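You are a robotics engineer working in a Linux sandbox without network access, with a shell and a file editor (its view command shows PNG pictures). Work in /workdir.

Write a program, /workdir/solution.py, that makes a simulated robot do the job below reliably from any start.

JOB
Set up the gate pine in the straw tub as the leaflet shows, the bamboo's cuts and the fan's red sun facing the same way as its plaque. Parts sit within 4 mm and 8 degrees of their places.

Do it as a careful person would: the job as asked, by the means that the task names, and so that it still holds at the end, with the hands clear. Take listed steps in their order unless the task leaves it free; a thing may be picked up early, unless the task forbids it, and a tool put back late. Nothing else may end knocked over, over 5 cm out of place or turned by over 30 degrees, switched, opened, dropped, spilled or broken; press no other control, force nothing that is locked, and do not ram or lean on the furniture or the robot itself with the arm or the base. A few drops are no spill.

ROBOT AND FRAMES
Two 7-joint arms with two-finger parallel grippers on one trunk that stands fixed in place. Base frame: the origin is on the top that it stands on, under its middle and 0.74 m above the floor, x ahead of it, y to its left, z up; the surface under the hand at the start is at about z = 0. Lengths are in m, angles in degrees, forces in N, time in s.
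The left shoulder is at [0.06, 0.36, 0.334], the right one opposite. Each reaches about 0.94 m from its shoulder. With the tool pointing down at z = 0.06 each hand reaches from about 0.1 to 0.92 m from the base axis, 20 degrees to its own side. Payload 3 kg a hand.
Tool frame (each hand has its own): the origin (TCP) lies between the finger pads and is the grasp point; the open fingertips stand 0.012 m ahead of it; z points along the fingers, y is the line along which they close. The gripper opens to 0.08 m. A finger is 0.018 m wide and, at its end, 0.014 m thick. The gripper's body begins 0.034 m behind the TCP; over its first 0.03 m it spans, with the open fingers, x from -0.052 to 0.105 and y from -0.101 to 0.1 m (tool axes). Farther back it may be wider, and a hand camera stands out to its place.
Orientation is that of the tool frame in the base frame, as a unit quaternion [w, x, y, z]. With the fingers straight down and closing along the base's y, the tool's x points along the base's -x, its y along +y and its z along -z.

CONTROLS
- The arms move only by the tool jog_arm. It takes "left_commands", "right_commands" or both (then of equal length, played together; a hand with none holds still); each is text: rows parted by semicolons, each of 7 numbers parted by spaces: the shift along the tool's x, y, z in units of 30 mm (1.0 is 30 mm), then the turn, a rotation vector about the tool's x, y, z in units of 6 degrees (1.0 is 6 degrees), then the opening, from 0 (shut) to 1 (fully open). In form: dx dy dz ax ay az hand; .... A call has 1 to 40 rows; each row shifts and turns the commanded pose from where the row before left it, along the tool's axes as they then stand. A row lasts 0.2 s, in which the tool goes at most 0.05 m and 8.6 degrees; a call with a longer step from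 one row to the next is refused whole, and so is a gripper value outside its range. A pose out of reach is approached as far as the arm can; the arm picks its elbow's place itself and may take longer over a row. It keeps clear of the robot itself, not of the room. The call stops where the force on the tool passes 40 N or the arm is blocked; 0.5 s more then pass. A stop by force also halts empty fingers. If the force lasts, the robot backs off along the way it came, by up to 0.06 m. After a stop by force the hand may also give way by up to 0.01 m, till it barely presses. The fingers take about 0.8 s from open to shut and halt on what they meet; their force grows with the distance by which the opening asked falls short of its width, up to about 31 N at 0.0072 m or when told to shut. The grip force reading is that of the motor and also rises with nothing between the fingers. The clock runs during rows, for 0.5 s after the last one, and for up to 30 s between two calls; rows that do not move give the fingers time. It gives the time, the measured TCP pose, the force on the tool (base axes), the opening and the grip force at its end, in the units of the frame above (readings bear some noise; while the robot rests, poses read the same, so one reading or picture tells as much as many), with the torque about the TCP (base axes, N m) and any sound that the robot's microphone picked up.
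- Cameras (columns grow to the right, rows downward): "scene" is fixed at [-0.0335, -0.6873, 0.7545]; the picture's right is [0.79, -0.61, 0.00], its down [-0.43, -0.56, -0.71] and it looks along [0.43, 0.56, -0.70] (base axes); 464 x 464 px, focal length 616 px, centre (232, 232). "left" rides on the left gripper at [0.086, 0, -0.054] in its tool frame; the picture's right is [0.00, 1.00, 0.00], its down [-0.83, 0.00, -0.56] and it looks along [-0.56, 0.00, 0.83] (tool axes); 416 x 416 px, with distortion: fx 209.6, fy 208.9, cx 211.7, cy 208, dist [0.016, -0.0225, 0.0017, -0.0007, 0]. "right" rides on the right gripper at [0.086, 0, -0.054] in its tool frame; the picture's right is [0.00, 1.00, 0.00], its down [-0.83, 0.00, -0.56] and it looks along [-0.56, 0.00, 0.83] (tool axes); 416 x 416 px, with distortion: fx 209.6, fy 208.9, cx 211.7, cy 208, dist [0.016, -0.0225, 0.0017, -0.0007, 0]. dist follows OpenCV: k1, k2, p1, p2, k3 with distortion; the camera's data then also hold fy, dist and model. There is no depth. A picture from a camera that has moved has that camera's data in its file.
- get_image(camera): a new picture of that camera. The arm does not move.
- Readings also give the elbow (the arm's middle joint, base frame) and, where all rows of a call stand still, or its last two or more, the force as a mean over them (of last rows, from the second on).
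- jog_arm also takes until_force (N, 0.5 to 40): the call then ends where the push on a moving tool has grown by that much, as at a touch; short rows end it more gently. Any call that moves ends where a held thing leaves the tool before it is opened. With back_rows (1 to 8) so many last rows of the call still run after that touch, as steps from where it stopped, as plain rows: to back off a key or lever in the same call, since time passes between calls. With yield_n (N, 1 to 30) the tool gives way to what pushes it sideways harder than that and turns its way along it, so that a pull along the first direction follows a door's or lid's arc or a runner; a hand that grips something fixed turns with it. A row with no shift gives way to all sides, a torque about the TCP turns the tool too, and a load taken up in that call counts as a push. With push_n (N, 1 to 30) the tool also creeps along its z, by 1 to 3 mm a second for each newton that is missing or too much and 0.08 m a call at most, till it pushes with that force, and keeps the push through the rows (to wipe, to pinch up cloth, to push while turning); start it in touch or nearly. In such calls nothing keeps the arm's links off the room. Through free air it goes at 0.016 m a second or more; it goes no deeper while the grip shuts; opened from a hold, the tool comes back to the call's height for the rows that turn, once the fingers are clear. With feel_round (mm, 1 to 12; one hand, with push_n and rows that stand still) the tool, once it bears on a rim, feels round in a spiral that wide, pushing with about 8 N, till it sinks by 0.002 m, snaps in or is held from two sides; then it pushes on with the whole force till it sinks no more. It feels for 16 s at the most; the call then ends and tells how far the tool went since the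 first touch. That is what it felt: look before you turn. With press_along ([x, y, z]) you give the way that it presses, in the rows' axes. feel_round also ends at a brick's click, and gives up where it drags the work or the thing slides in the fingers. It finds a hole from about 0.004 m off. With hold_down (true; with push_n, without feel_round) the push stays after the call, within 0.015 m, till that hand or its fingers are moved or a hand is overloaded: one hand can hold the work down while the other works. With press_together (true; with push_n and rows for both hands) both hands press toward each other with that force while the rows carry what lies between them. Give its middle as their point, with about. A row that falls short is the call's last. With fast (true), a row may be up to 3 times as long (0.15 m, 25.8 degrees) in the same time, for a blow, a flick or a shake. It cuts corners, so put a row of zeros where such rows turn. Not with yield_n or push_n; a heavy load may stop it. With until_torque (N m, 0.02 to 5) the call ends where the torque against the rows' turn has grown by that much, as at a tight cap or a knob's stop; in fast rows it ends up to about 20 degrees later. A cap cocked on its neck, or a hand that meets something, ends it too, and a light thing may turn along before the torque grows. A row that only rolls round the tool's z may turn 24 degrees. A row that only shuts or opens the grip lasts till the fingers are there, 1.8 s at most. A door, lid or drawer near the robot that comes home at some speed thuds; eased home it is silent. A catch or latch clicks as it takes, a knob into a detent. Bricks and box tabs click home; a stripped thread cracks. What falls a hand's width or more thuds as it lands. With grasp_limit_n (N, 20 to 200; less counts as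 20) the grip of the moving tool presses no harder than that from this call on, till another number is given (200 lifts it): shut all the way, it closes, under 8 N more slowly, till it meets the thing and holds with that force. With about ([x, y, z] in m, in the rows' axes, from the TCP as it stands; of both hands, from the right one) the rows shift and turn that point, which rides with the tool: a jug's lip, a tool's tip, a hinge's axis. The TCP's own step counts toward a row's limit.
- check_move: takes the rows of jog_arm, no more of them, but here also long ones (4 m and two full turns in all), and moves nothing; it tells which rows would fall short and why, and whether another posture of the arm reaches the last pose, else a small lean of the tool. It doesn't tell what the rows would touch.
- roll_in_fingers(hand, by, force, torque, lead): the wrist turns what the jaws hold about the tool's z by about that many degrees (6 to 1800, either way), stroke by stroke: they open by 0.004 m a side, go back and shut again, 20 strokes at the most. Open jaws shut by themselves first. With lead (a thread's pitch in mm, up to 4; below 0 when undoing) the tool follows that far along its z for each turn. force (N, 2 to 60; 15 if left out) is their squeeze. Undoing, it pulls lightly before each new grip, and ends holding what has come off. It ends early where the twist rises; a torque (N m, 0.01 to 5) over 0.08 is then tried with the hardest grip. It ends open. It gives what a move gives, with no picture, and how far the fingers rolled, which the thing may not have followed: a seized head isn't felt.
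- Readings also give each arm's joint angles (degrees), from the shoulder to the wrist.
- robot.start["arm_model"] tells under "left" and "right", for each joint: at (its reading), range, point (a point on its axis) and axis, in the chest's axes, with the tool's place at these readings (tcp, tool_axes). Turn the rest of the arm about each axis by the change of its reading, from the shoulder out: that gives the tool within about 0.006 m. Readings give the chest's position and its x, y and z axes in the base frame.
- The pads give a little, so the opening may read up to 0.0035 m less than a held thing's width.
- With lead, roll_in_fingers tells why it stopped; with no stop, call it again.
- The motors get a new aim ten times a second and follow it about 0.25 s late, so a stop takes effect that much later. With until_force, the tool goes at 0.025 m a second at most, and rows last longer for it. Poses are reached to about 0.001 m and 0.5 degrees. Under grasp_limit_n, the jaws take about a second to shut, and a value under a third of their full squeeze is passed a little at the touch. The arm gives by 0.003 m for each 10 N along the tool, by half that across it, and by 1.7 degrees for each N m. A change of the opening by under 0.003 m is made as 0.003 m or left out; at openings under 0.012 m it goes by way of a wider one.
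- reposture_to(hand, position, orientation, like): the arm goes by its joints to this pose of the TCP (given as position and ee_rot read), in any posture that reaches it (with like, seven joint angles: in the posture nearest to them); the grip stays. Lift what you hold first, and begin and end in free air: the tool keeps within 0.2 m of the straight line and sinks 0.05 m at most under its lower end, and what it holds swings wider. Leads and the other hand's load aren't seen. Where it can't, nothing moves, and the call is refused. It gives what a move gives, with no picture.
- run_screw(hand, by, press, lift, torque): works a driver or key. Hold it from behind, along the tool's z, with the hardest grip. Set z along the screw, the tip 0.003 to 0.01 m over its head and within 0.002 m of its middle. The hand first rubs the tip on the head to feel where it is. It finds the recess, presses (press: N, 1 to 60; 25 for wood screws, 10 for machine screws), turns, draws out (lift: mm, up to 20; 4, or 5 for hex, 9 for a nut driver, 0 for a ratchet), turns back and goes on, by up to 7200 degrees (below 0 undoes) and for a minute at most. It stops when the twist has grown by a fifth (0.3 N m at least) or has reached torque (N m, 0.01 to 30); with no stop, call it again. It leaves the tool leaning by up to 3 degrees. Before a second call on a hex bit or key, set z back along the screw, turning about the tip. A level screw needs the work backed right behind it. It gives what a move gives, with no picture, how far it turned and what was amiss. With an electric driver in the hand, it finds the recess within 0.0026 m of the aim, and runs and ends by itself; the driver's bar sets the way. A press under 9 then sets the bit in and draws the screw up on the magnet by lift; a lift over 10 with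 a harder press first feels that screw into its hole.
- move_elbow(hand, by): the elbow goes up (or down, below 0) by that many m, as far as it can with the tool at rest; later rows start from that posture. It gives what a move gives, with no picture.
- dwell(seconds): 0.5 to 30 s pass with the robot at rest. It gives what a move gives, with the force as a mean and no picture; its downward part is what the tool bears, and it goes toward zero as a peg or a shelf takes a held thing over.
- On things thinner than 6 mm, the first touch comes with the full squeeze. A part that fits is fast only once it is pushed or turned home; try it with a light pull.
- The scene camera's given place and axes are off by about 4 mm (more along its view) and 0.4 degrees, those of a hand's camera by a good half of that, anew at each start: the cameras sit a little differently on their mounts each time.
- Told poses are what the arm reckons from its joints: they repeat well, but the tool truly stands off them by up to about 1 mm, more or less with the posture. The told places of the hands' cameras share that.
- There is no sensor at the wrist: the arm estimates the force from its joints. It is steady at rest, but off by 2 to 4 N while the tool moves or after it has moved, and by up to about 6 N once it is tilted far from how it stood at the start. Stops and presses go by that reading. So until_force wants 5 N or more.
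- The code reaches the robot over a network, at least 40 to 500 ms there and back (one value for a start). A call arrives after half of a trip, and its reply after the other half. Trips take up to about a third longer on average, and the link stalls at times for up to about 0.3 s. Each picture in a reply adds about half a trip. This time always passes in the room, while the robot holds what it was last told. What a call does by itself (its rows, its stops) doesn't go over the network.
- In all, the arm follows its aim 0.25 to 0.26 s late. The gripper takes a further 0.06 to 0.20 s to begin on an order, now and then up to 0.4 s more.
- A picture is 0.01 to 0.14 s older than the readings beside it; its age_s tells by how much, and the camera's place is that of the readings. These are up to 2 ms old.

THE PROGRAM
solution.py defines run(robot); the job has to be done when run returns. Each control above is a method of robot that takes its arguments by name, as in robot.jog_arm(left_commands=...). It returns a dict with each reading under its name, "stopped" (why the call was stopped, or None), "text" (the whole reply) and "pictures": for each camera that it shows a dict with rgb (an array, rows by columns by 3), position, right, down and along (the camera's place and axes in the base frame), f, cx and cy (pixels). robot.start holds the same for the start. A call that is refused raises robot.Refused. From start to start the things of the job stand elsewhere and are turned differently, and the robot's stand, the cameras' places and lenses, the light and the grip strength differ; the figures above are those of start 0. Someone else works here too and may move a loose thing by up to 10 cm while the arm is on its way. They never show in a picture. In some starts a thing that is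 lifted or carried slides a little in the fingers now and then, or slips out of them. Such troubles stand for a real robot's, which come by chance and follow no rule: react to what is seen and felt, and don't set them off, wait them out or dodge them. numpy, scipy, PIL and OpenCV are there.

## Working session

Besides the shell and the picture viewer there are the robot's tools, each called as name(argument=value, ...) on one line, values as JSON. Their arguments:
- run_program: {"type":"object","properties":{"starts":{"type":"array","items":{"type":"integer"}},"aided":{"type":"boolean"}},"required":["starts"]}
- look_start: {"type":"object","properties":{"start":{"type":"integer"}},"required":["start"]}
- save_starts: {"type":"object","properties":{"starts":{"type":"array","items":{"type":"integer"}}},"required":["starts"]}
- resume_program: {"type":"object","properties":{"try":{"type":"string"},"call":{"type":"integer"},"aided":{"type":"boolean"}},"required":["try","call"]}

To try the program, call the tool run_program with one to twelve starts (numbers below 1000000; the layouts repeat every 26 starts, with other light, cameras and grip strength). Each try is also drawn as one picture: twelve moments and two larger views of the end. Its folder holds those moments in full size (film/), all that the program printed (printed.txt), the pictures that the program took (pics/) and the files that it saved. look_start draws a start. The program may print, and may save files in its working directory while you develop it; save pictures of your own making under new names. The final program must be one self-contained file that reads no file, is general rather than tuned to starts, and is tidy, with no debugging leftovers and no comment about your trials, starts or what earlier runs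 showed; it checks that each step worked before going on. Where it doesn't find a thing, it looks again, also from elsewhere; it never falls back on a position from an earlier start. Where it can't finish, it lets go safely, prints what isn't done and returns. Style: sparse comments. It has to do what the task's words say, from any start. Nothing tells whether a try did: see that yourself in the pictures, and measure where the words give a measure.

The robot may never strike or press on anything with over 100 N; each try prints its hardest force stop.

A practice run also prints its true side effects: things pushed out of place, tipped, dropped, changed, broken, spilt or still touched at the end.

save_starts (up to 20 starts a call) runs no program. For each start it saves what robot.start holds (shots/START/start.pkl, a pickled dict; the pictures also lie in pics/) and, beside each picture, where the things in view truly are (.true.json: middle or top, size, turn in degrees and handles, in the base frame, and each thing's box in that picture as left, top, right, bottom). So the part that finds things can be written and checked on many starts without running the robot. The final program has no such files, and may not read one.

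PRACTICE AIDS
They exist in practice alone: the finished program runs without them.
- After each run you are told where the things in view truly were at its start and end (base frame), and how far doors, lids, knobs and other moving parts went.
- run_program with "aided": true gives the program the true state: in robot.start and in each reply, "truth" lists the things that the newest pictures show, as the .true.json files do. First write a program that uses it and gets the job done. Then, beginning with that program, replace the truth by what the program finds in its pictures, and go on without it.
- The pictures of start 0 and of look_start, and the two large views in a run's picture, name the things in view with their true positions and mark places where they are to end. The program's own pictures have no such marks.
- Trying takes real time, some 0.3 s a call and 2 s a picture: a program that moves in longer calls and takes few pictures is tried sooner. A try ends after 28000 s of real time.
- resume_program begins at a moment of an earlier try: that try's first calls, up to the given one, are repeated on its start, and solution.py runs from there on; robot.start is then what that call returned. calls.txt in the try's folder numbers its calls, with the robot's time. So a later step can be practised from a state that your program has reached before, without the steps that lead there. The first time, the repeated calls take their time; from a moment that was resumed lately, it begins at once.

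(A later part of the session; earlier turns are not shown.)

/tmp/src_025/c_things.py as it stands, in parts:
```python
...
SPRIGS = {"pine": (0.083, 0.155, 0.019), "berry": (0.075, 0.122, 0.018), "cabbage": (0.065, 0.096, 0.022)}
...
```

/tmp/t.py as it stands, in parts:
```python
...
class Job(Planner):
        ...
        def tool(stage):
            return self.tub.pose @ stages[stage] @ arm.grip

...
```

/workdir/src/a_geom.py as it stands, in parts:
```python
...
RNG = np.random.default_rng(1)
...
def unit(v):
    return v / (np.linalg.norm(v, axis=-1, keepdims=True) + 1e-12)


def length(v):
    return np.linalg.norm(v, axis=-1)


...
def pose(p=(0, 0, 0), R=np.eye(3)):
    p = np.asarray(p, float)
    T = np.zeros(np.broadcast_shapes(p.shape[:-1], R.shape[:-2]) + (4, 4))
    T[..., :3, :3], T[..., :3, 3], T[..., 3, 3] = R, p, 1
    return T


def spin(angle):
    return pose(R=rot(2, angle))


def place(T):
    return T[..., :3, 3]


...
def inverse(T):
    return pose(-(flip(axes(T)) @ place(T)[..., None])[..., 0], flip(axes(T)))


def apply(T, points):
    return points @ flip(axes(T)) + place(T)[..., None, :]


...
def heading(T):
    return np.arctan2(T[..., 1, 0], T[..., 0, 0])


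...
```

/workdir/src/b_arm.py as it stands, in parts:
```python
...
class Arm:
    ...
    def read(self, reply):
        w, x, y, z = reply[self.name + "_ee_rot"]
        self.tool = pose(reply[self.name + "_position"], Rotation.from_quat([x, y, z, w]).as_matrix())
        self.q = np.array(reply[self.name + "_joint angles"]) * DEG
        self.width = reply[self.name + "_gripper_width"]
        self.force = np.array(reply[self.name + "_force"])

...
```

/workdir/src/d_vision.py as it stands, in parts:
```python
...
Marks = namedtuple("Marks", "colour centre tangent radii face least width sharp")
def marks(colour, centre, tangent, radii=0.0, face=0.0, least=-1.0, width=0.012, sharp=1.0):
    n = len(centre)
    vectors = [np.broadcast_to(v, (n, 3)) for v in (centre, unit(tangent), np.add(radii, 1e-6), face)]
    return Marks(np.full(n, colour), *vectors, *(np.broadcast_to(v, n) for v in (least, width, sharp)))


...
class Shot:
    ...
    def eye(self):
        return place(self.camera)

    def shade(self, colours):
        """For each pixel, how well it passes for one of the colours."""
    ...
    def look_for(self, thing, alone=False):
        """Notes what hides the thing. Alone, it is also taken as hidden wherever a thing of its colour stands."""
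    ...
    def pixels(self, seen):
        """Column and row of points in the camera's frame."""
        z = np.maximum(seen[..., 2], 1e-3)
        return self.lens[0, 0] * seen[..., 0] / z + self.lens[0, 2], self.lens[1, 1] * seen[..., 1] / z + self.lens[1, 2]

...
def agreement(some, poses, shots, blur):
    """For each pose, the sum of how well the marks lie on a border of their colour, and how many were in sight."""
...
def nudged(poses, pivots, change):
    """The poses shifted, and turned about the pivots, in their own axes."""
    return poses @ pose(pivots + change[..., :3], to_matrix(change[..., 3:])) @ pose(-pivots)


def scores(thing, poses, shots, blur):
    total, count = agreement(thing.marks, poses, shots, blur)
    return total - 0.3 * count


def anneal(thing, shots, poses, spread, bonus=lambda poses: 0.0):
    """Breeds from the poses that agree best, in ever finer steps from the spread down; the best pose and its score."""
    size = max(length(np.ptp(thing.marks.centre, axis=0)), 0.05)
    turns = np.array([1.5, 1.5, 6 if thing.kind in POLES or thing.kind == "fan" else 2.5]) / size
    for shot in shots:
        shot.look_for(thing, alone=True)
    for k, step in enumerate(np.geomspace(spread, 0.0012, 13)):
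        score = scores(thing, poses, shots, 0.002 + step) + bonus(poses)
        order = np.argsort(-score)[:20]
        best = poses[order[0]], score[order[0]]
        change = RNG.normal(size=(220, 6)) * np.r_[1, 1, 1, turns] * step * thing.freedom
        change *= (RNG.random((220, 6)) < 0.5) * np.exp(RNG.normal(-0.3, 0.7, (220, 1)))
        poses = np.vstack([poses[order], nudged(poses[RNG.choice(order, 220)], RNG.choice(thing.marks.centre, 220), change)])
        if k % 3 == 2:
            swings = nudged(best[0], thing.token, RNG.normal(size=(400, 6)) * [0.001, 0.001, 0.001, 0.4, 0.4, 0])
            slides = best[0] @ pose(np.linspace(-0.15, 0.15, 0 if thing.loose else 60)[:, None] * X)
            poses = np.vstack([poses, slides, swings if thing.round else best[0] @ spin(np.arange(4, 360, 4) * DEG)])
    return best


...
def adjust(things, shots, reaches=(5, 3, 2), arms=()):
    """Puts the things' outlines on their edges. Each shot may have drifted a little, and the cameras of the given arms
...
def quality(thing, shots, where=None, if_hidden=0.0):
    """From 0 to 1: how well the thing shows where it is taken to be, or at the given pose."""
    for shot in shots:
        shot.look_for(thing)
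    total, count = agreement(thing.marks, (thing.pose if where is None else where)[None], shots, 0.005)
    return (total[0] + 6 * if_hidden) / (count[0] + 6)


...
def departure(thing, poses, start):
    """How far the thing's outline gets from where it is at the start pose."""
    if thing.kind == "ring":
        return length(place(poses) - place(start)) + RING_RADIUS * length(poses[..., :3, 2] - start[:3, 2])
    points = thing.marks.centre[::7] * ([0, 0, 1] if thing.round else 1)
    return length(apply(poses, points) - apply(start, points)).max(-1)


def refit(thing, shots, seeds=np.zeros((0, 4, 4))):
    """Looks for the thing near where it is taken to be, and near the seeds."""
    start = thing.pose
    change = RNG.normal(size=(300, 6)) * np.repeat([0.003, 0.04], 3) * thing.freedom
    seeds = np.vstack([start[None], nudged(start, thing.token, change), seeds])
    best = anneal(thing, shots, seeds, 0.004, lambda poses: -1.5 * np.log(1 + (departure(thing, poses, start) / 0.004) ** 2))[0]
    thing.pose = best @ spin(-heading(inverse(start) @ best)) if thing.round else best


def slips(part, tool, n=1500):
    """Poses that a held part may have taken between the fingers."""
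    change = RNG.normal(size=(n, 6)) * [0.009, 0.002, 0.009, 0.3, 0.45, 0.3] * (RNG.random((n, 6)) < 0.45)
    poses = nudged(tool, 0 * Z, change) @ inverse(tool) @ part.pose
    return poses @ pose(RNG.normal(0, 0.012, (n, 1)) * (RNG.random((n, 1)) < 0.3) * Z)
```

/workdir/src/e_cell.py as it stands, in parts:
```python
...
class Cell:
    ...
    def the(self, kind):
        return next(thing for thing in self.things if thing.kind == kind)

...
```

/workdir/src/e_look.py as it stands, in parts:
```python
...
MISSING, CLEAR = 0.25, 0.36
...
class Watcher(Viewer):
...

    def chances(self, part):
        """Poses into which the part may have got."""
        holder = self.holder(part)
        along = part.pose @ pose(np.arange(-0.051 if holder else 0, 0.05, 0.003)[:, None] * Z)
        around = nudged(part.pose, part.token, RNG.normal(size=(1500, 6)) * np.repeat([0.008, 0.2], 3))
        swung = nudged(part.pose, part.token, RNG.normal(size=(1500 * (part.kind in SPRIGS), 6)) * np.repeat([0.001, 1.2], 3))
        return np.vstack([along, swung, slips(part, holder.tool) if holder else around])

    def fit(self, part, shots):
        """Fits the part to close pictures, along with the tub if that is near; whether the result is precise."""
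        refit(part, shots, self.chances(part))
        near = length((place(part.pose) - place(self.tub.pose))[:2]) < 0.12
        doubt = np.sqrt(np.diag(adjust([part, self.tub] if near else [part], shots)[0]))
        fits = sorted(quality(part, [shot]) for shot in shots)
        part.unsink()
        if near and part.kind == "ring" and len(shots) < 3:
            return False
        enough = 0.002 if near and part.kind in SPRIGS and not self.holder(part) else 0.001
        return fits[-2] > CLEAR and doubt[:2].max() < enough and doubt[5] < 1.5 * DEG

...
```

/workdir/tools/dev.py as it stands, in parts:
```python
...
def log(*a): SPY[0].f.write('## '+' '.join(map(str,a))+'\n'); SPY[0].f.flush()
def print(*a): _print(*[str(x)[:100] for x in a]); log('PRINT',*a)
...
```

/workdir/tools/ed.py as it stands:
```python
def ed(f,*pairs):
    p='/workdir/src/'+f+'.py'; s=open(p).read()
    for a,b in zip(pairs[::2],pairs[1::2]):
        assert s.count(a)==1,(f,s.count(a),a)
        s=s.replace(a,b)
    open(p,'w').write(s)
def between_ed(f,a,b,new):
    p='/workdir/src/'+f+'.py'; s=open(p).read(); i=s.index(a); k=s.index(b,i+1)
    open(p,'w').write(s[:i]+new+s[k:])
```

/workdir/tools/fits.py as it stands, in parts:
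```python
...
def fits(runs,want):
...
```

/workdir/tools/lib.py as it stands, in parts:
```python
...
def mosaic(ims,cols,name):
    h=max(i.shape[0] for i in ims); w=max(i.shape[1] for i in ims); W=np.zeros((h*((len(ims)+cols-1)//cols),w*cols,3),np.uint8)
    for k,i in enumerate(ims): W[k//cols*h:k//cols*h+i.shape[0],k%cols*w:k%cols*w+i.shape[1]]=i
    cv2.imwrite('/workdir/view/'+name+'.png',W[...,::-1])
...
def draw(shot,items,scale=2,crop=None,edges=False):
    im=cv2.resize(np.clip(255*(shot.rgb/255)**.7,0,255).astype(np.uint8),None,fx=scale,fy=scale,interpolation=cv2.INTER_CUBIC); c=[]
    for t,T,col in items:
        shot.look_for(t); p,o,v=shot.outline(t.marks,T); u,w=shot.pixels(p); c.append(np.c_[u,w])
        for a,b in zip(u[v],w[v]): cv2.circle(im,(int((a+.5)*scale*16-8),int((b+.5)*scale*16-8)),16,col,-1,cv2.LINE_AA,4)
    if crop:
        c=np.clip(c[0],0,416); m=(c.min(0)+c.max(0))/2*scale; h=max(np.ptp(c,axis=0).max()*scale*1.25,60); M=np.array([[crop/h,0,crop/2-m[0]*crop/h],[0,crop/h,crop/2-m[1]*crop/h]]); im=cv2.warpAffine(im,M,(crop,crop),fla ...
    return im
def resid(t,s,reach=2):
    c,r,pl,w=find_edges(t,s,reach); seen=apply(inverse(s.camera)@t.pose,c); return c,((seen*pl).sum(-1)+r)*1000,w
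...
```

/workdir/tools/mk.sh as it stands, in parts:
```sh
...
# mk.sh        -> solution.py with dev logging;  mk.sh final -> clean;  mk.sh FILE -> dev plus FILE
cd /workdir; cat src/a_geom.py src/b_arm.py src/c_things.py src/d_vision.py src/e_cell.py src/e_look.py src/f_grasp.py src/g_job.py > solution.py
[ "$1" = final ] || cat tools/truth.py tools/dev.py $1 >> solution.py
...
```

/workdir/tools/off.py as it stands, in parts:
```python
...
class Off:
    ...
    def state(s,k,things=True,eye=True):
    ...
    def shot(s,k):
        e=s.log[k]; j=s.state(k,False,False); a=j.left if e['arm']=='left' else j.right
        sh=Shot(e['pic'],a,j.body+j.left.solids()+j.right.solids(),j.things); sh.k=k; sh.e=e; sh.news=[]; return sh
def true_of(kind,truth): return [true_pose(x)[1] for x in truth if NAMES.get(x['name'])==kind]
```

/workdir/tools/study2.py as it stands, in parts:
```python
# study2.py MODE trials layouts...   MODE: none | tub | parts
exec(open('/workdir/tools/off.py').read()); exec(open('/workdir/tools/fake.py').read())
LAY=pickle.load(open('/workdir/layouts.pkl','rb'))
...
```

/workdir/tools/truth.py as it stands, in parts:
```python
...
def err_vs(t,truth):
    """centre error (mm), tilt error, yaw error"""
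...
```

```bash
cd /workdir; grep "^##" runs/026_start140/spy.txt | cut -c4-150 | awk '/===== ring/{p=1} p' | grep -v "^plan_pick.*cpu [0-9]*$" | head -75
```

```text
===== ring ring t=514
fit ring [63, 64] ok q [0.89, 0.91] sd [0.42, 0.42, 0.46] 0.0 e[-0.5, 1.2, 0.6] t1.4 y0.0 tub 
plan_place None 
plan_handover ('left price 0.0 at [38.0, 31.0, 0.0] lean 90 w12', np.float64(7.1)) cpu 1
hand_over
fit ring [68, 69, 67] ok q [0.85, 0.91, 0.87] sd [0.32, 0.32, 0.33] 0.0 e[0.9, -0.2, 1.4] t-0.6 y0.0 tub e[0.1, 0.1, -0.5] t0.0 y0.5
gauge 1.2
slippage 0.0 e[0.9, -0.2, 1.4] t-0.6 y0.0
plan_place left price 3.5 at [4.0, -49.0, -0.0] lean 90 w15 
insert
fit ring [74, 75, 73] ok q [0.84, 0.86, 0.69] sd [0.4, 0.38, 0.36] 0.0 e[1.3, -0.4, 0.4] t1.5 y0.0 tub e[1.7, -1.7, -0.5] t0.0 y0.6
gauge 4.5
plan_place left price 2.6 at [2.0, -50.0, -1.0] lean 92 w15 again
slippage 0.0 e[1.1, -0.3, -0.8] t2.1 y0.0
fit ring [79, 80] NO q [0.67, 0.68] sd [0.43, 0.45, 0.37] 0.0 e[-2.2, 0.2, -0.7] t2.4 y0.0 tub e[-1.6, 0.5, -0.5] t0.0 y0.4
fit ring [79, 80, 81] ok q [0.68, 0.69, 0.64] sd [0.35, 0.36, 0.3] 0.0 e[-1.1, 0.6, -0.4] t1.9 y0.0 tub e[-0.8, 0.9, -0.5] t0.0 y0.4
misfit ring 0.52 [ 1.7 -1.3  0.6] 0.2
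===== pine left pine t=689
fit pine [82, 83] ok q [0.84, 0.77] sd [0.56, 0.5, 0.5] 0.0 e[1.0, -0.3, 0.1] t0.1 y0.0 tub 
plan_place left price 5.1 at [-1.0, 2.0, 61.0] lean 90 w10 
insert
fit pine [87, 88, 86] ok q [0.58, 0.49, 0.68] sd [0.38, 0.43, 0.46] 0.0 e[0.2, -0.7, 1.8] t1.0 y0.0 tub e[0.4, -0.4, -0.5] t0.0 y0.5
gauge 2.0
plan_place left price 5.0 at [-2.0, 2.0, 60.0] lean 90 w10 again
slippage 22.0 e[9.2, -0.9, -1.4] t9.2 y0.0 !!!
PRINT the pine did not go in
plan_place left price 4.8 at [-11.0, -7.0, 65.0] lean 84 w10 
insert
fit pine [94, 95, 93] ok q [0.56, 0.45, 0.6] sd [0.4, 0.49, 0.46] 0.0 e[1.3, 0.5, 1.9] t0.6 y0.0 tub e[1.0, -0.4, -0.5] t0.0 y0.6
gauge 20.9
plan_place left price 6.6 at [-4.0, 0.0, 60.0] lean 89 w10 again
NOJOG
plan_place left price 6.5 at [-4.0, 0.0, 60.0] lean 89 w10 
plan_handover ('right price 0.0 at [1.0, 1.0, 120.0] lean 42 w38', np.float64(4.1)) cpu 5
hand_over
fit pine [98, 99, 97] ok q [0.52, 0.51, 0.69] sd [0.4, 0.39, 0.45] 0.0 e[0.1, 0.3, 0.1] t-0.3 y0.0 tub e[0.4, -1.4, -0.5] t0.0 y0.3
gauge 4.0
slippage 0.0 e[0.1, 0.3, 0.1] t-0.3 y0.0
plan_place right price 0.5 at [-1.0, 0.0, 120.0] lean 42 w38 
insert
fit pine [104, 105, 103] ok q [0.46, 0.64, 0.28] sd [0.46, 0.62, 0.58] 0.0 e[-1.6, 1.6, 1.4] t0.5 y0.0 tub e[-0.8, 1.2, -0.5] t0.0 y0.4
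gauge 3.6
plan_place right price 0.7 at [1.0, -1.0, 119.0] lean 41 w38 again
slippage 28.8 e[3.8, 12.7, -3.7] t11.4 y0.0 !!!
PRINT the pine did not go in
plan_place right price 0.7 at [2.0, -3.0, 126.0] lean 51 w38 
insert
fit pine [111, 112, 110] ok q [0.2, 0.67, 0.39] sd [0.67, 0.54, 0.75] 0.0 e[-9.0, 9.1, -3.0] t-7.2 y0.0 !!! tub e[-1.2, 0.5, -0.5] t0.0 y0.3
gauge 7.1
plan_place right price 0.8 at [5.0, -5.0, 123.0] lean 47 w38 again
FEEL ): it sank and bears again, or is held from two sides; the com
PRINT the pine did not go in
plan_place right price 1.5 at [-5.0, -5.0, 123.0] lean 47 w38 
insert
fit pine [116, 117, 115] ok q [0.58, 0.21, 0.4] sd [0.63, 0.48, 0.49] 0.0 e[9.6, 10.3, 3.0] t-2.0 y0.0 !!! tub e[0.4, 1.2, -0.5] t0.0 y0.3
gauge 9.8
plan_place right price 2.1 at [-3.0, -2.0, 118.0] lean 50 w38 again
NOJOG
plan_place right price 1.8 at [1.0, -3.0, 118.0] lean 50 w38 
insert
NEWS pine e[1.2, 6.6, 0.4] t-1.7 y0.0 !!!
fit pine [120, 121, 119] ok q [0.68, 0.57, 0.26] sd [0.44, 0.45, 0.43] 0.0 e[-1.3, 1.7, 2.2] t0.8 y0.0 tub e[-1.1, 1.1, -0.5] t0.0 y0.7
gauge 30.7
plan_place right price 3.7 at [0.0, -1.0, 118.0] lean 41 w38 again
NOJOG
plan_place right price 2.4 at [-1.0, -1.0, 118.0] lean 41 w38 
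insert
NEWS pine e[1.8, 0.2, 0.3] t-1.5 y0.0
fit pine [124, 123] NO q [0.73, 0.17] sd [0.58, 1.12, 0.76] 0.0 e[-5.0, 6.1, -3.1] t1.0 y0.0 !!! tub e[0.1, 1.3, -0.5] t0.0 y0.3
gauge 10.1
plan_place None again
plan_place right price 3.2 at [5.0, 6.0, 124.0] lean 41 w38 
insert
fit pine [127, 128, 126] ok q [0.62, 0.44, 0.3] sd [0.46, 0.54, 0.83] 0.0 e[-1.5, 1.1, 2.4] t0.3 y0.0 tub e[-1.3, 0.4, -0.5] t0.0 y0.3
gauge 10.5
```

```bash
cd /workdir; grep -n "shot 9[01]\|shot 10[78]\|shot 11[012]" runs/026_start140/spy.txt | cut -c1-80; cat > /tmp/t4.py <<'EOF'
exec(open('/workdir/tools/off.py').read())
run,kind=sys.argv[1:3]; ks=eval(sys.argv[3]); o=Off(run); ims=[]
for k,after in ks:
    j=o.state(after); held=[a for a in j.arms if a.held]; part=held[0].held if held else j.the(kind); grip=held and held[0].grip
    j=o.state(k); s=o.shot(k); est=o.log[k]['tool'][held[0].name]@inverse(grip) if held else part.pose
    T=min(true_of(kind,o.log[k]['now']),key=lambda T:length(place(T)-place(est)))
    im=draw(s,[(part,T,(0,255,0)),(part,est,(255,0,0))],crop=330)
    cv2.putText(im,'%d T%.2f E%.2f'%(k,quality(part,[s],T),quality(part,[s],est)),(3,14),0,.5,(255,255,0)); ims.append(im)
mosaic(ims,4,'fit')
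EOF
python3 /tmp/t4.py 026_start140 pine "[(90,92),(91,92),(107,109),(108,109),(110,113),(111,113),(112,113),(117,118)]"
```

```text
483:382 get_image {'camera': 'left'} shot 90
484:383 get_image {'camera': 'right'} shot 91
565:444 get_image {'camera': 'left'} shot 107
566:445 get_image {'camera': 'right'} shot 108
578:453 get_image {'camera': 'right'} shot 110
581:456 get_image {'camera': 'left'} shot 111
585:460 get_image {'camera': 'left'} shot 112
```

View /workdir/view/fit.png

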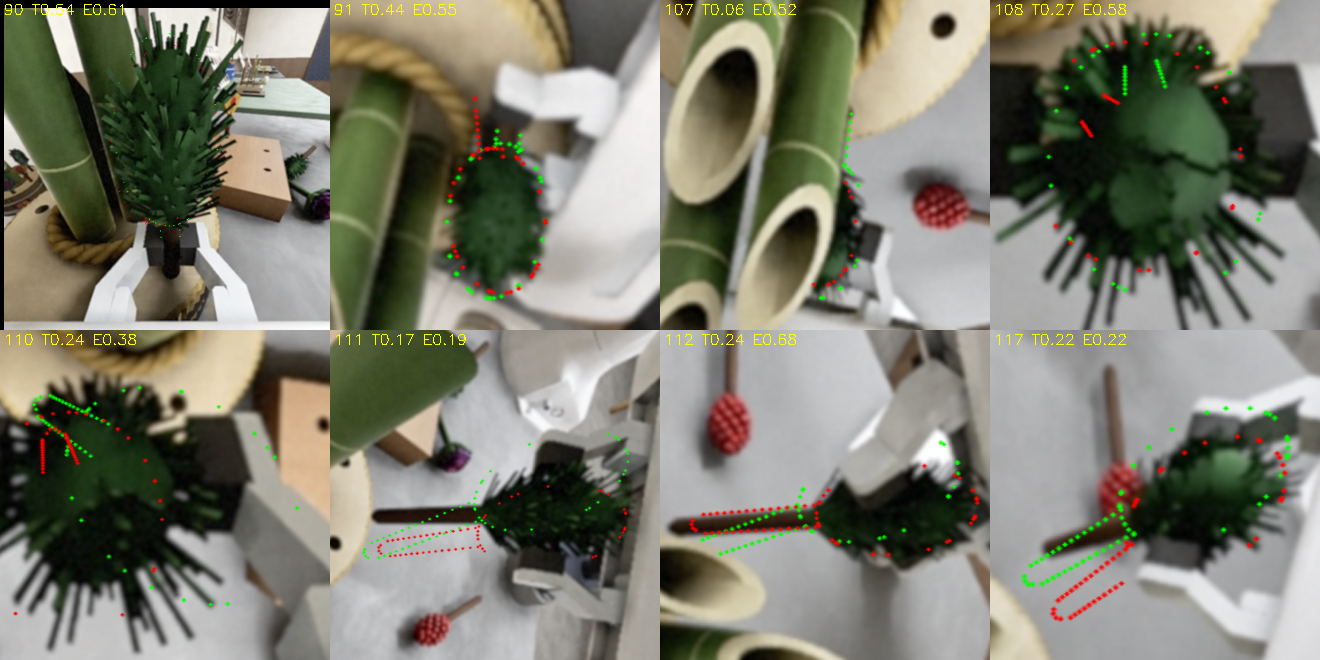

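```bash
cd /workdir; cat > /tmp/t5.py <<'EOF'
exec(open('/workdir/tools/off.py').read())
o=Off('026_start140')
for ks,st in (([111,112,110],111),([116,117,115],116),([124,123],124)):
    shots=[o.shot(k) for k in ks]; j=o.state(st); a=[a for a in j.arms if a.held][0]; p=a.held; start=p.pose.copy()
    for rep in range(4):
        p.pose=start.copy()
        for s in shots: s.drift=np.eye(4)
        refit(p,shots,j.chances(p)); e=err_vs(p,o.log[st]['now'])
        print(ks,'%.1f'%scores(p,p.pose[None],shots,.003)[0],[round(float(quality(p,[s])),2) for s in shots],e[0].round(1),p.pose[:3,2].round(2))
    print(' start',start[:3,2].round(2),[ (t['centre'],t['yaw'],t['tilt']) for k in ks for t in o.log[k]['now'] if t['name']=='pine sprig' and t['centre'][2]>.1])
EOF
python3 /tmp/t5.py; sed -n 560,590p runs/026_start140/spy.txt | cut -c1-210
```

```text
[111, 112, 110] 17.9 [0.21, 0.71, 0.38] [-7.8  9.1 -3.9] [-0.02  0.    1.  ]
[111, 112, 110] 17.2 [0.2, 0.71, 0.38] [-7.9  9.1 -3.7] [-0.02 -0.    1.  ]
[111, 112, 110] 18.0 [0.21, 0.71, 0.38] [-7.9  9.1 -4. ] [-0.02  0.    1.  ]
[111, 112, 110] 17.8 [0.19, 0.7, 0.36] [-10.   11.2  -5.4] [ 0.   -0.03  1.  ]
 start [ 0. -0.  1.] [([0.337, 0.095, 0.198], -33.0, 12), ([0.337, 0.095, 0.198], -33.0, 12), ([0.337, 0.095, 0.198], -33.0, 12)]
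[116, 117, 115] 40.5 [0.76, 0.63, 0.29] [0. 0. 3.] [0.1  0.09 0.99]
[116, 117, 115] 34.8 [0.7, 0.65, 0.3] [ 0.4 -0.3  3.2] [0.11 0.08 0.99]
[116, 117, 115] 14.5 [0.65, 0.22, 0.43] [ 8.8  8.6 -3. ] [-0.07 -0.07  0.99]
[116, 117, 115] 27.0 [0.72, 0.21, 0.42] [ 9.5  9.4 -6.5] [-0.07 -0.05  1.  ]
 start [-0.01 -0.    1.  ] [([0.319, 0.093, 0.194], -118.0, 8), ([0.319, 0.092, 0.194], -118.0, 8), ([0.319, 0.092, 0.195], -118.0, 8)]
[124, 123] 22.7 [0.72, 0.32] [-3.5  4.2  0. ] [ 0.11 -0.1   0.99]
[124, 123] 18.9 [0.68, 0.32] [-2.1  2.5 -1.3] [ 0.04 -0.05  1.  ]
[124, 123] 18.1 [0.7, 0.31] [-2.2  2.5  0. ] [ 0.05 -0.06  1.  ]
[124, 123] 18.0 [0.7, 0.31] [-2.1  2.3 -0.4] [ 0.04 -0.06  1.  ]
 start [0.   0.01 1.  ] [([0.327, 0.102, 0.19], -119.0, 0), ([0.327, 0.102, 0.19], -119.0, 0)]
## gauge 3.6
## plan_place right price 0.7 at [1.0, -1.0, 119.0] lean 41 w38 again
441 jog_arm {'right_commands': '7 rows', 'until_force': 10} t=899.6 p=[0.3496, 0.0936, 0.2094] q=[42, 24, 30, 110, -43, 83, -35] w=0.0366 F=[-1.7, -1.9, 0.6]  
442 get_image {'camera': 'left'} shot 106
443 jog_arm {'right_commands': '14 rows', 'until_force': 8} t=903.4 p=[0.35, 0.0951, 0.1508] q=[43, 30, 28, 110, -46, 79, -30] w=0.0366 F=[-0.2, 0.5, 1.8]  stopped in row 14 (right hand): the force on the tool 
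444 get_image {'camera': 'left'} shot 107
445 get_image {'camera': 'right'} shot 108
## slippage 28.8 e[3.8, 12.7, -3.7] t11.4 y0.0 !!!
446 jog_arm {'right_commands': '13 rows'} t=907.5 p=[0.3297, 0.1021, 0.2335] q=[43, 21, 31, 109, -41, 86, -35] w=0.0366 F=[0.2, -2.2, -1.0]  
## PRINT the pine did not go in
447 jog_arm {'left_commands': '3 rows'} t=908.8 p=[0.4181, 0.0378, 0.3279] q=[-2, 26, 55, 96, -16, 112, -161] w=0.0798 F=[0.6, -1.8, 1.2]  
448 reposture_to {'hand': 'left', 'like': [0, -55, 0, 125, 0, 100, 0]} t=913.3 p=[0.3035, 0.3596, 0.6029] q=[0, -55, 0, 125, 0, 100, 0] w=0.0798 F=[0.2, -0.5, 1.0]  
449 get_image {'camera': 'left'} shot 109
## plan_place right price 0.7 at [2.0, -3.0, 126.0] lean 51 w38 
## insert
450 jog_arm {'right_commands': '-0.0041 0.0034 -0.3228 0.0018 -0.0045 0.0037 0.0000'} t=914.6 p=[0.3256, 0.1067, 0.2407] q=[44, 21, 31, 108, -40, 87, -36] w=0.0366 F=[0.2, -2.4, -0.3]  
451 reposture_to {'hand': 'right', 'like': [2, 21, 77, 119, -64, 79, -70]} t=916.9 p=[0.3355, 0.1232, 0.2973] q=[2, 20, 76, 119, -63, 78, -70] w=0.0366 F=[-1.7, -1.0, -1.1]  
452 reposture_to {'hand': 'right', 'like': [-11, 34, 89, 135, -93, 80, -64]} t=918.3 p=[0.3294, 0.1007, 0.2408] q=[-11, 31, 88, 135, -91, 77, -64] w=0.0366 F=[-0.9, -2.2, 0.3]  
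453 get_image {'camera': 'right'} shot 110
454 reposture_to {'hand': 'left', 'like': [-19, -11, 21, 146, 51, 88, 97]} t=921.8 p=[0.3799, 0.1968, 0.2724] q=[-16, -11, 18, 146, 50, 88, 97] w=0.0798 F=[0.0, -1.2, 1.6]  
455 jog_arm {'left_commands': '2 rows'} t=922.8 p=[0.3799, 0.1969, 0.2523] q=[-16, -8, 18, 147, 50, 85, 95] w=0.0798 F=[0.0, -1.8, 0.6]  
456 get_image {'camera': 'left'} shot 111
457 jog_arm {'left_commands': '2 rows'} t=924.5 p=[0.38, 0.1976, 0.2724] q=[-16, -11, 18, 146, 50, 87, 97] w=0.0798 F=[-0.7, -1.2, 0.2]  
458 reposture_to {'hand': 'left', 'like': [0, -55, 0, 125, 0, 100, 0]} t=927.7 p=[0.3029, 0.36, 0.6032] q=[0, -55, 0, 125, 0, 100, 0] w=0.0798 F=[0.3, -1.5, 0.9]  
459 reposture_to {'hand': 'left', 'like': [9, 33, 29, 85, 6, 117, 95]} t=931.1 p=[0.4606, 0.0492, 0.298] q=[10, 33, 28, 85, 7, 117, 94] w=0.0798 F=[0.9, -1.1, 2.4]  
460 get_image {'camera': 'left'} shot 112
## fit pine [111, 112, 110] ok q [0.2, 0.67, 0.39] sd [0.67, 0.54, 0.75] 0.0 e[-9.0, 9.1, -3.0] t-7.2 y0.0 !!! tub e[-1.2, 0.5, -0.5] t0.0 y0.3
## gauge 7.1
## plan_place right price 0.8 at [5.0, -5.0, 123.0] lean 47 w38 again
461 jog_arm {'right_commands': '8 rows', 'until_force': 10} t=934.0 p=[0.353, 0.0895, 0.2133] q=[-13, 34, 84, 136, -95, 71, -63] w=0.0366 F=[-0.4, -1.2, 2.1]  
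462 get_image {'camera': 'left'} shot 113
```

```bash
cd /workdir; cat > tools/bench.py <<'EOF'
# bench.py half : held-part refit from a wrong start
exec(open('/workdir/tools/off.py').read())
import re
def cases(runs,kinds,every=1):
    n=0
    for d in runs:
        L=[l for l in open(d+'/spy.txt') if l.startswith('## ')]; o=None
        for l,nxt in zip(L,L[1:]):
            m=re.match(r'## fit (.*?) (\[.*?\]) ok',l)
            if not(m and nxt.startswith('## gauge') and '!!!' not in l.split(' tub ')[0] and m[1] in kinds): continue
            n+=1
            if n%every: continue
            ks=eval(m[2]); o=o or Off(d.split('/')[-1]); shots=[o.shot(k) for k in ks]
            if max(ks)+1>=len(o.log): continue
            j=o.state(max(ks)+1); a=[a for a in j.arms if a.held]
            if not a: continue
            a=a[0]; grip=a.grip; p=a.held; j=o.state(max(ks)); 
            if a.held is not p: continue
            p.pose=a.tool@inverse(grip)
            yield d.split('/')[-1],ks,j,a,p,shots
if __name__=='__main__' and sys.argv[0].endswith('bench.py'):
    half=int(sys.argv[1]); rng=np.random.default_rng(5); res=[]; cpu=0
    for name,ks,j,a,p,shots in cases(sorted(glob.glob('/workdir/runs/026*'))[half::2],eval(sys.argv[2]),int(sys.argv[3])):
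        good=p.pose.copy(); out=[]
        for rep in range(3):
            ch=rng.normal(size=6)*[.005,.002,.005,.12,.2,.12]
            p.pose=nudged(a.tool,0*Z,ch)@inverse(a.tool)@good@pose(rng.normal(0,.012)*(rep==2)*Z)
            for s in shots: s.drift=np.eye(4)
            t=time.process_time(); refit(p,shots,*(j.chances(p) if isinstance(j.chances(p),tuple) else [j.chances(p)])); cpu+=time.process_time()-t
            adjust([p],shots); D=inverse(good)@p.pose; out.append(length(D[:2,3])*1000)
        res+=out
        if max(out)>3: print(name,p.kind,ks,np.round(out,1),flush=True)
    print(len(res),'bad',sum(r>3 for r in res),'cpu each %.2f'%(cpu/len(res)))
EOF
cat > tools/two.sh <<'EOF'
#!/bin/bash
# two.sh script args: runs halves 0 and 1 in parallel
s=$1; shift; export OMP_NUM_THREADS=1 OPENBLAS_NUM_THREADS=1
(python3 $s 0 "$@" > /tmp/o1 2>&1 & python3 $s 1 "$@" > /tmp/o2 2>&1; wait); cat /tmp/o1 /tmp/o2
EOF
chmod +x tools/two.sh; time tools/two.sh tools/bench.py "['pine','berry','cabbage','fan']" 1
```

```text
026_start139 pine [105, 106, 104] [6.8 0.1 0.1]
114 bad 1 cpu each 0.40
026_start138 pine [104, 105, 103] [0.3 0.1 8.1]
026_start142 berry [154, 155, 153] [15.  1.  0.]
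026_start160 pine [136, 137, 135] [ 0.1  0.1 12.3]
026_start160 cabbage [160, 161, 159] [13.9  0.6  0.1]
144 bad 4 cpu each 0.41
real	1m17.578s
user	2m9.359s
sys	0m2.514s
```

```bash
cd /workdir; cat > /tmp/e4.py <<'EOF'
exec(open('/workdir/tools/ed.py').read())
between_ed('d_vision','def refit(','def slips(','''def refit(thing, shots, *families):
    """Looks for the thing near where it is taken to be, and from each family of poses."""
    def likely(poses):
        return -1.5 * np.log(1 + (departure(thing, poses, start) / 0.004) ** 2)

    start = thing.pose
    change = RNG.normal(size=(300, 6)) * np.repeat([0.003, 0.04], 3) * thing.freedom
    near = np.vstack([start[None], nudged(start, thing.token, change)])
    best = max((anneal(thing, shots, seeds, 0.004, likely) for seeds in (near, *families)), key=lambda fit: fit[1])[0]
    thing.pose = best @ spin(-heading(inverse(start) @ best)) if thing.round else best


''')
between_ed('e_look','    def chances(','    def fit(','''    def chances(self, part, n=1500):
        """Families of poses into which the part may have got."""
        def scattered(shift, turn):
            return nudged(part.pose, part.token, RNG.normal(size=(n, 6)) * np.repeat([shift, turn], 3))

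        holder = self.holder(part)
        along = part.pose @ pose(np.arange(-0.051 if holder else 0, 0.05, 0.003)[:, None] * Z)
        families = [np.vstack([along, slips(part, holder.tool) if holder else scattered(0.008, 0.2)])]
        return families + ([scattered(0.003, 0.25), scattered(0.001, 1.2)] if part.kind in SPRIGS else [])

''')
ed('e_look','''        refit(part, shots, self.chances(part))
        near =''','''        refit(part, shots, *self.chances(part))
        near =''','''        refit(part, shots, self.chances(part))
        if quality''','''        refit(part, shots, *self.chances(part))
        if quality''',
'''fits = sorted(quality(part, [shot]) for shot in shots)
''','''clear = sum(quality(part, [shot]) > CLEAR for shot in shots if shot.arm.held is not part)
''','return fits[-2] > CLEAR and doubt','return clear > 1 and doubt')
EOF
python3 /tmp/e4.py; sed -i 's/\*(j.chances(p) if isinstance(j.chances(p),tuple) else \[j.chances(p)\])/*j.chances(p)/' tools/bench.py; time tools/two.sh tools/bench.py "['pine','berry','cabbage','fan']" 1; sed -i 's/refit(p,shots,j.ch/refit(p,shots,*j.ch/' /tmp/t5.py; python3 /tmp/t5.py | grep -v start
```

```text
114 bad 0 cpu each 0.96
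026_start140 pine [104, 105, 103] [41.   0.4 41.7]
026_start140 fan [157, 156] [ 1.4  0.6 13. ]
026_start142 berry [154, 155, 153] [ 9.3 18.3  0.3]
026_start160 pine [136, 137, 135] [ 0.2  0.2 12.3]
144 bad 6 cpu each 0.96
[111, 112, 110] 17.9 [0.2, 0.71, 0.38] [-7.9  9.1 -4.3] [-0.02  0.    1.  ]
[111, 112, 110] 16.8 [0.18, 0.72, 0.36] [-8.5  9.5 -4.1] [-0.04  0.02  1.  ]
[111, 112, 110] 18.6 [0.19, 0.7, 0.38] [-9.9 10.9 -5.7] [ 0.   -0.03  1.  ]
[111, 112, 110] 17.7 [0.21, 0.72, 0.38] [-7.9  9.1 -3.6] [-0.02 -0.    1.  ]
[116, 117, 115] 36.6 [0.71, 0.64, 0.32] [0.3 0.3 1.8] [0.11 0.08 0.99]
[116, 117, 115] 34.1 [0.7, 0.63, 0.32] [ 0.5 -0.3  2.9] [0.1  0.08 0.99]
[116, 117, 115] 35.4 [0.74, 0.61, 0.31] [-0.5 -0.1  1.6] [0.09 0.08 0.99]
[116, 117, 115] 36.1 [0.7, 0.62, 0.31] [-0.5 -0.2  1.9] [0.1  0.08 0.99]
[124, 123] 12.9 [0.69, 0.29] [-1.6  2.5  0.2] [ 0.05 -0.04  1.  ]
[124, 123] 17.9 [0.7, 0.31] [-3.2  4.   0.2] [ 0.08 -0.08  0.99]
[124, 123] 14.0 [0.7, 0.23] [-2.8  3.3 -0.4] [ 0.03 -0.05  1.  ]
[124, 123] 13.3 [0.69, 0.3] [-2.9  3.9  0.6] [ 0.07 -0.06  1.  ]
real	2m36.038s
user	4m33.003s
sys	0m1.716s
```

```bash
cd /workdir; cat > /tmp/t6.py <<'EOF'
exec(open('/workdir/tools/off.py').read())
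o=Off('026_start140'); ims=[]
for k in (111,112,104,105):
    s=o.shot(k); j=o.state(k); a=[a for a in j.arms if a.held][0]; p=a.held
    u,v=s.pixels(apply(inverse(s.camera)@p.pose,np.array([[0,0,.075]]))); u,v=int(u[0]),int(v[0])
    def crop(im): return cv2.resize(cv2.getRectSubPix(im,(200,200),(u,v)),(330,330),interpolation=cv2.INTER_CUBIC)
    rgb=np.clip(255*(s.rgb/255)**.5,0,255).astype(np.uint8)
    sh=(np.dstack([s.shade('bark'),s.shade('leaf'),s.shade('bamboo')])*255).astype(np.uint8)
    ims.append((crop(rgb),crop(sh)))
    pts=apply(inverse(s.camera)@p.pose,np.array([[0,0,.07]])); uu,vv=s.pixels(pts); print(k,s.rgb[int(vv[0]),int(uu[0])].round())
mosaic([i[0] for i in ims]+[i[1] for i in ims],4,'shade')
EOF
python3 /tmp/t6.py
```

```text
111 [179. 180. 183.]
112 [38. 24. 15.]
104 [14.  6.  2.]
105 [19.  7.  1.]
```

View /workdir/view/shade.png

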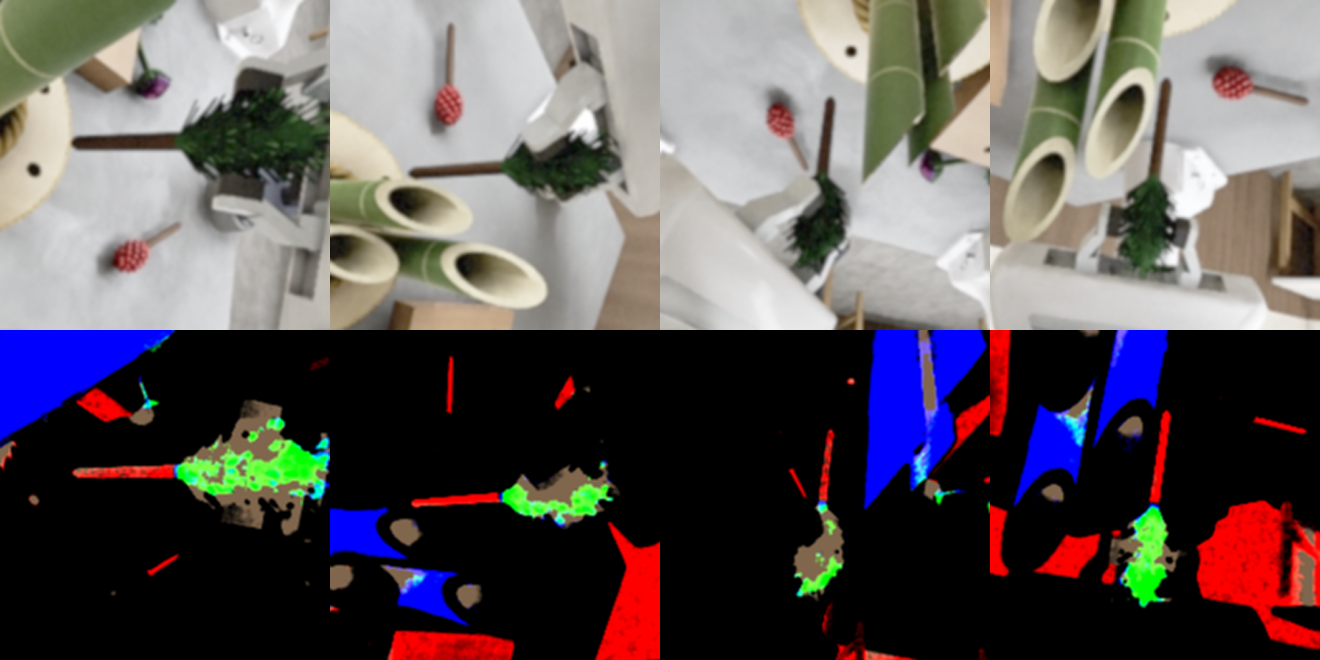

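```bash
cd /workdir; cat > /tmp/e5.py <<'EOF'
exec(open('/workdir/tools/ed.py').read())
ed('d_vision','''def anneal(thing''','''def lookalikes(thing, T, shot, n):
    """Poses in which the thing looks much the same in the picture as at T."""
    sight = unit(place(inverse(T) @ shot.camera) - thing.token)
    shift, turn = RNG.normal(size=(2, n, 1))
    return nudged(T, RNG.choice(thing.marks.centre, n), np.c_[0.012 * shift * sight, 0.25 * turn * unit(np.cross(sight, Z))])


def anneal(thing''','''        if k % 3 == 2:
            swings''','''        if k % 3 == 1 and thing.loose:
            poses = np.vstack([poses, *(lookalikes(thing, best[0], shot, 750 // len(shots)) for shot in shots)])
        if k % 3 == 2:
            swings''')
EOF
python3 /tmp/e5.py; python3 /tmp/t5.py | grep -v start; time tools/two.sh tools/bench.py "['pine','berry','cabbage','fan']" 1
```

```text
[111, 112, 110] 17.5 [0.22, 0.72, 0.38] [-7.6  8.8 -3.8] [-0.03  0.01  1.  ]
[111, 112, 110] 17.3 [0.22, 0.71, 0.38] [-7.7  8.9 -4. ] [-0.03  0.    1.  ]
[111, 112, 110] 15.4 [0.54, 0.57, 0.27] [-1.4  0.6 -1.8] [-0.24  0.14  0.96]
[111, 112, 110] 13.0 [0.18, 0.68, 0.41] [-8.8  9.4 -5.2] [-0.02 -0.01  1.  ]
[116, 117, 115] 35.9 [0.72, 0.61, 0.32] [-0.5 -0.3  1.8] [0.09 0.08 0.99]
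[116, 117, 115] 35.4 [0.74, 0.61, 0.3] [-0.8 -0.5  3.2] [0.09 0.07 0.99]
[116, 117, 115] 42.1 [0.71, 0.63, 0.35] [ 0.  -0.3  0.6] [0.11 0.07 0.99]
[116, 117, 115] 34.7 [0.73, 0.64, 0.27] [-0.7  0.5  1.2] [0.1  0.09 0.99]
[124, 123] 15.6 [0.71, 0.25] [-3.2  3.7 -0.2] [ 0.04 -0.05  1.  ]
[124, 123] 16.6 [0.72, 0.25] [-3.4  3.8  0.1] [ 0.05 -0.06  1.  ]
[124, 123] 20.9 [0.72, 0.32] [-4.2  4.9 -0.2] [ 0.11 -0.1   0.99]
[124, 123] 16.1 [0.7, 0.25] [-3.4  4.1 -0.3] [ 0.05 -0.06  1.  ]
114 bad 0 cpu each 1.38
026_start140 pine [104, 105, 103] [41.6  0.3  0.3]
026_start140 berry [200, 201, 199] [ 0.3 25.5  0.5]
026_start142 berry [154, 155, 153] [16.7 14.1 10. ]
026_start160 pine [136, 137, 135] [ 0.1 13.2  0.1]
144 bad 6 cpu each 1.38
real	3m35.261s
user	6m21.217s
sys	0m2.164s
```

```bash
cd /workdir; cat > /tmp/t7.py <<'EOF'
exec(open('/workdir/tools/bench.py').read())
def show(p,T,shots,tag):
    for s in shots: s.look_for(p,alone=True)
    print(tag,[tuple(round(float(v[0]),0) for v in agreement(p.marks,T[None],[s],.003)) for s in shots],'%.1f'%scores(p,T[None],shots,.003)[0],place(T).round(4),T[:3,2].round(2))
o=Off('026_start140'); ks=[111,112,110]; shots=[o.shot(k) for k in ks]; j=o.state(111); p=j.right.held; start=p.pose.copy()
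for rep in range(3):
    p.pose=start.copy(); refit(p,shots[:2],*j.chances(p)); show(p,p.pose,shots,'two')
    adjust([p],shots[:2]); show(p,p.pose,shots,'adj'); print([quality(p,[s]).round(2) for s in shots])
    for s in shots: s.drift=np.eye(4)
ims=[draw(s,[(p,p.pose,(255,0,0))],crop=330) for s in shots]+[np.zeros((1,1,3),np.uint8)]
rng=np.random.default_rng(1)
for name,ks,j,a,p,shots in cases([glob.glob('/workdir/runs/026_start142')[0]],['berry']):
    good=p.pose.copy(); show(p,good,shots,'good')
    for rep in range(3):
        p.pose=nudged(a.tool,0*Z,rng.normal(size=6)*[.005,.002,.005,.12,.2,.12])@inverse(a.tool)@good; refit(p,shots,*j.chances(p)); show(p,p.pose,shots,ks)
    ims+=[draw(s,[(p,good,(0,255,0)),(p,p.pose,(255,0,0))],crop=330) for s in shots]
mosaic(ims[:8],4,'fit')
EOF
python3 /tmp/t7.py
```

```text
two [(28.0, 64.0), (31.0, 61.0), (15.0, 60.0)] 18.3 [0.3466 0.0884 0.1233] [-0.1   0.08  0.99]
adj [(22.0, 60.0), (30.0, 61.0), (13.0, 59.0)] 11.2 [0.3491 0.0857 0.1267] [-0.16  0.13  0.98]
[np.float64(0.5), np.float64(0.6), np.float64(0.26)]
two [(23.0, 60.0), (31.0, 61.0), (9.0, 59.0)] 9.6 [0.346  0.0887 0.1244] [-0.12  0.1   0.99]
adj [(22.0, 60.0), (30.0, 61.0), (13.0, 59.0)] 11.6 [0.349  0.0857 0.1266] [-0.16  0.13  0.98]
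[np.float64(0.51), np.float64(0.6), np.float64(0.26)]
two [(29.0, 63.0), (27.0, 58.0), (16.0, 54.0)] 19.5 [0.3532 0.0848 0.1227] [-0.23  0.16  0.96]
adj [(22.0, 60.0), (30.0, 60.0), (14.0, 61.0)] 10.9 [0.3491 0.0857 0.1269] [-0.16  0.13  0.98]
[np.float64(0.51), np.float64(0.61), np.float64(0.27)]
good [(35.0, 54.0), (27.0, 56.0), (39.0, 55.0)] 51.4 [0.4759 0.0227 0.3467] [ 0.08 -0.43  0.9 ]
[154, 155, 153] [(38.0, 55.0), (30.0, 58.0), (45.0, 54.0)] 62.4 [0.4804 0.015  0.3437] [ 0.02 -0.34  0.94]
[154, 155, 153] [(39.0, 55.0), (29.0, 59.0), (40.0, 54.0)] 57.8 [0.4804 0.0152 0.3431] [ 0.02 -0.34  0.94]
[154, 155, 153] [(38.0, 55.0), (29.0, 56.0), (45.0, 54.0)] 62.4 [0.4787 0.0201 0.3458] [ 0.04 -0.39  0.92]
good [(34.0, 55.0), (26.0, 55.0), (19.0, 55.0)] 29.2 [0.2954 0.0636 0.1152] [ 0.01 -0.    1.  ]
[160, 161, 159] [(34.0, 56.0), (27.0, 56.0), (23.0, 53.0)] 34.0 [0.2958 0.0637 0.1159] [ 0.02 -0.    1.  ]
[160, 161, 159] [(30.0, 55.0), (27.0, 56.0), (28.0, 56.0)] 34.9 [0.301  0.0667 0.1156] [-0.05 -0.03  1.  ]
[160, 161, 159] [(33.0, 55.0), (20.0, 57.0), (21.0, 54.0)] 24.6 [0.2962 0.0622 0.115 ] [0.02 0.02 1.  ]
```

View /workdir/view/fit.png

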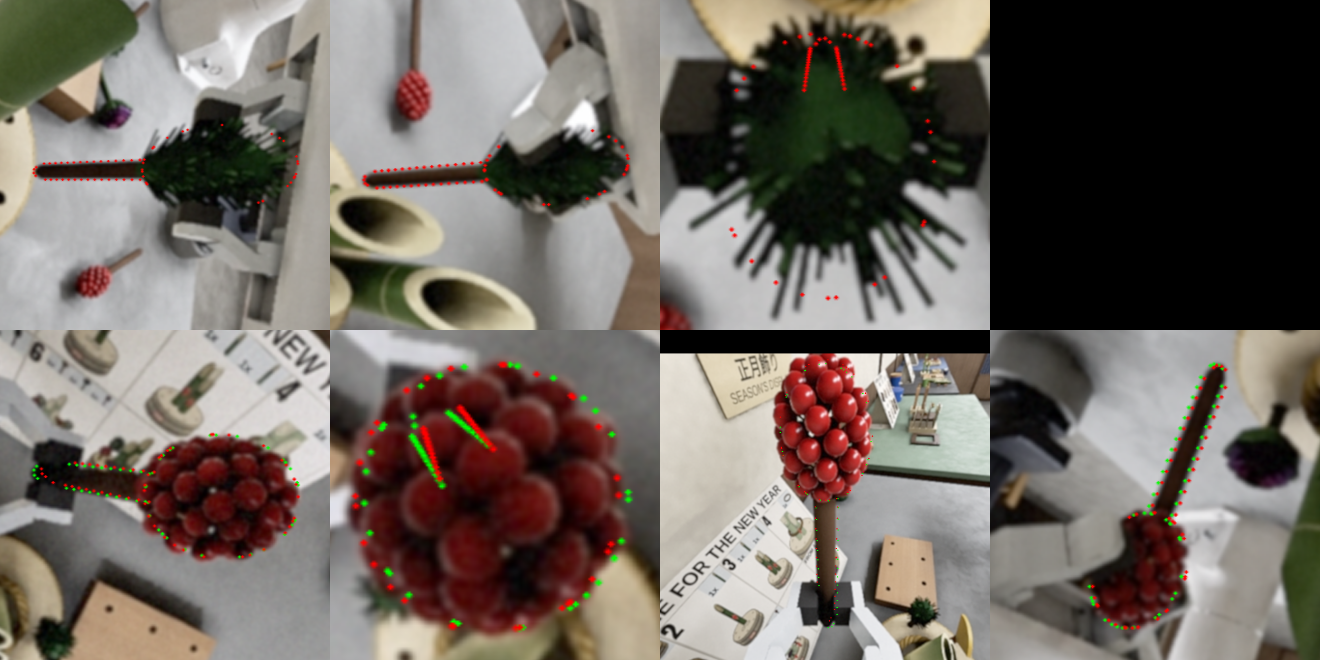

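```bash
cd /workdir; cat > /tmp/t8.py <<'EOF'
exec(open('/workdir/tools/bench.py').read())
R={}
for name,ks,j,a,p,shots in cases(sorted(glob.glob('/workdir/runs/026*'))[int(sys.argv[1])::2],['pine','berry','cabbage','fan']):
    adjust([p],shots)
    for s in shots:
        if s.arm is a: continue
        c,r,w=resid(p,s); side=(c[:,2]>.006)&(c[:,2]<p.stem-.002)&(length(c[:,:2])<1e-4)&(w>.2); head=c[:,2]>p.stem
        m=Marks(*(v[(p.marks.centre[:,2]>.006)&(p.marks.centre[:,2]<p.stem-.002)] for v in p.marks)); t,n=agreement(m,p.pose[None],[s],.003)
        if side.sum()>8: R.setdefault(p.kind,[]).append((r[side].mean(),t[0]/n[0],length(s.eye-place(p.pose))))
for k,v in R.items(): v=np.array(v); print(k,len(v),np.percentile(v,[10,50,90],axis=0).T.round(2).tolist())
EOF
tools/two.sh /tmp/t8.py
```

```text
pine 27 [[0.03, 0.19, 0.31], [0.6, 0.8, 0.91], [0.2, 0.25, 0.28]]
fan 12 [[0.23, 0.36, 0.47], [0.75, 0.87, 0.93], [0.19, 0.24, 0.29]]
cabbage 21 [[0.06, 0.21, 0.46], [0.63, 0.8, 0.95], [0.17, 0.23, 0.29]]
berry 13 [[-0.04, 0.19, 0.41], [0.42, 0.69, 0.89], [0.15, 0.24, 0.3]]
pine 41 [[0.02, 0.22, 0.49], [0.38, 0.68, 0.88], [0.19, 0.24, 0.31]]
fan 15 [[0.21, 0.34, 0.74], [0.58, 0.89, 0.98], [0.19, 0.23, 0.29]]
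cabbage 13 [[0.01, 0.26, 0.5], [0.56, 0.81, 0.94], [0.2, 0.24, 0.28]]
berry 21 [[0.03, 0.21, 0.42], [0.44, 0.66, 0.91], [0.18, 0.23, 0.29]]
```

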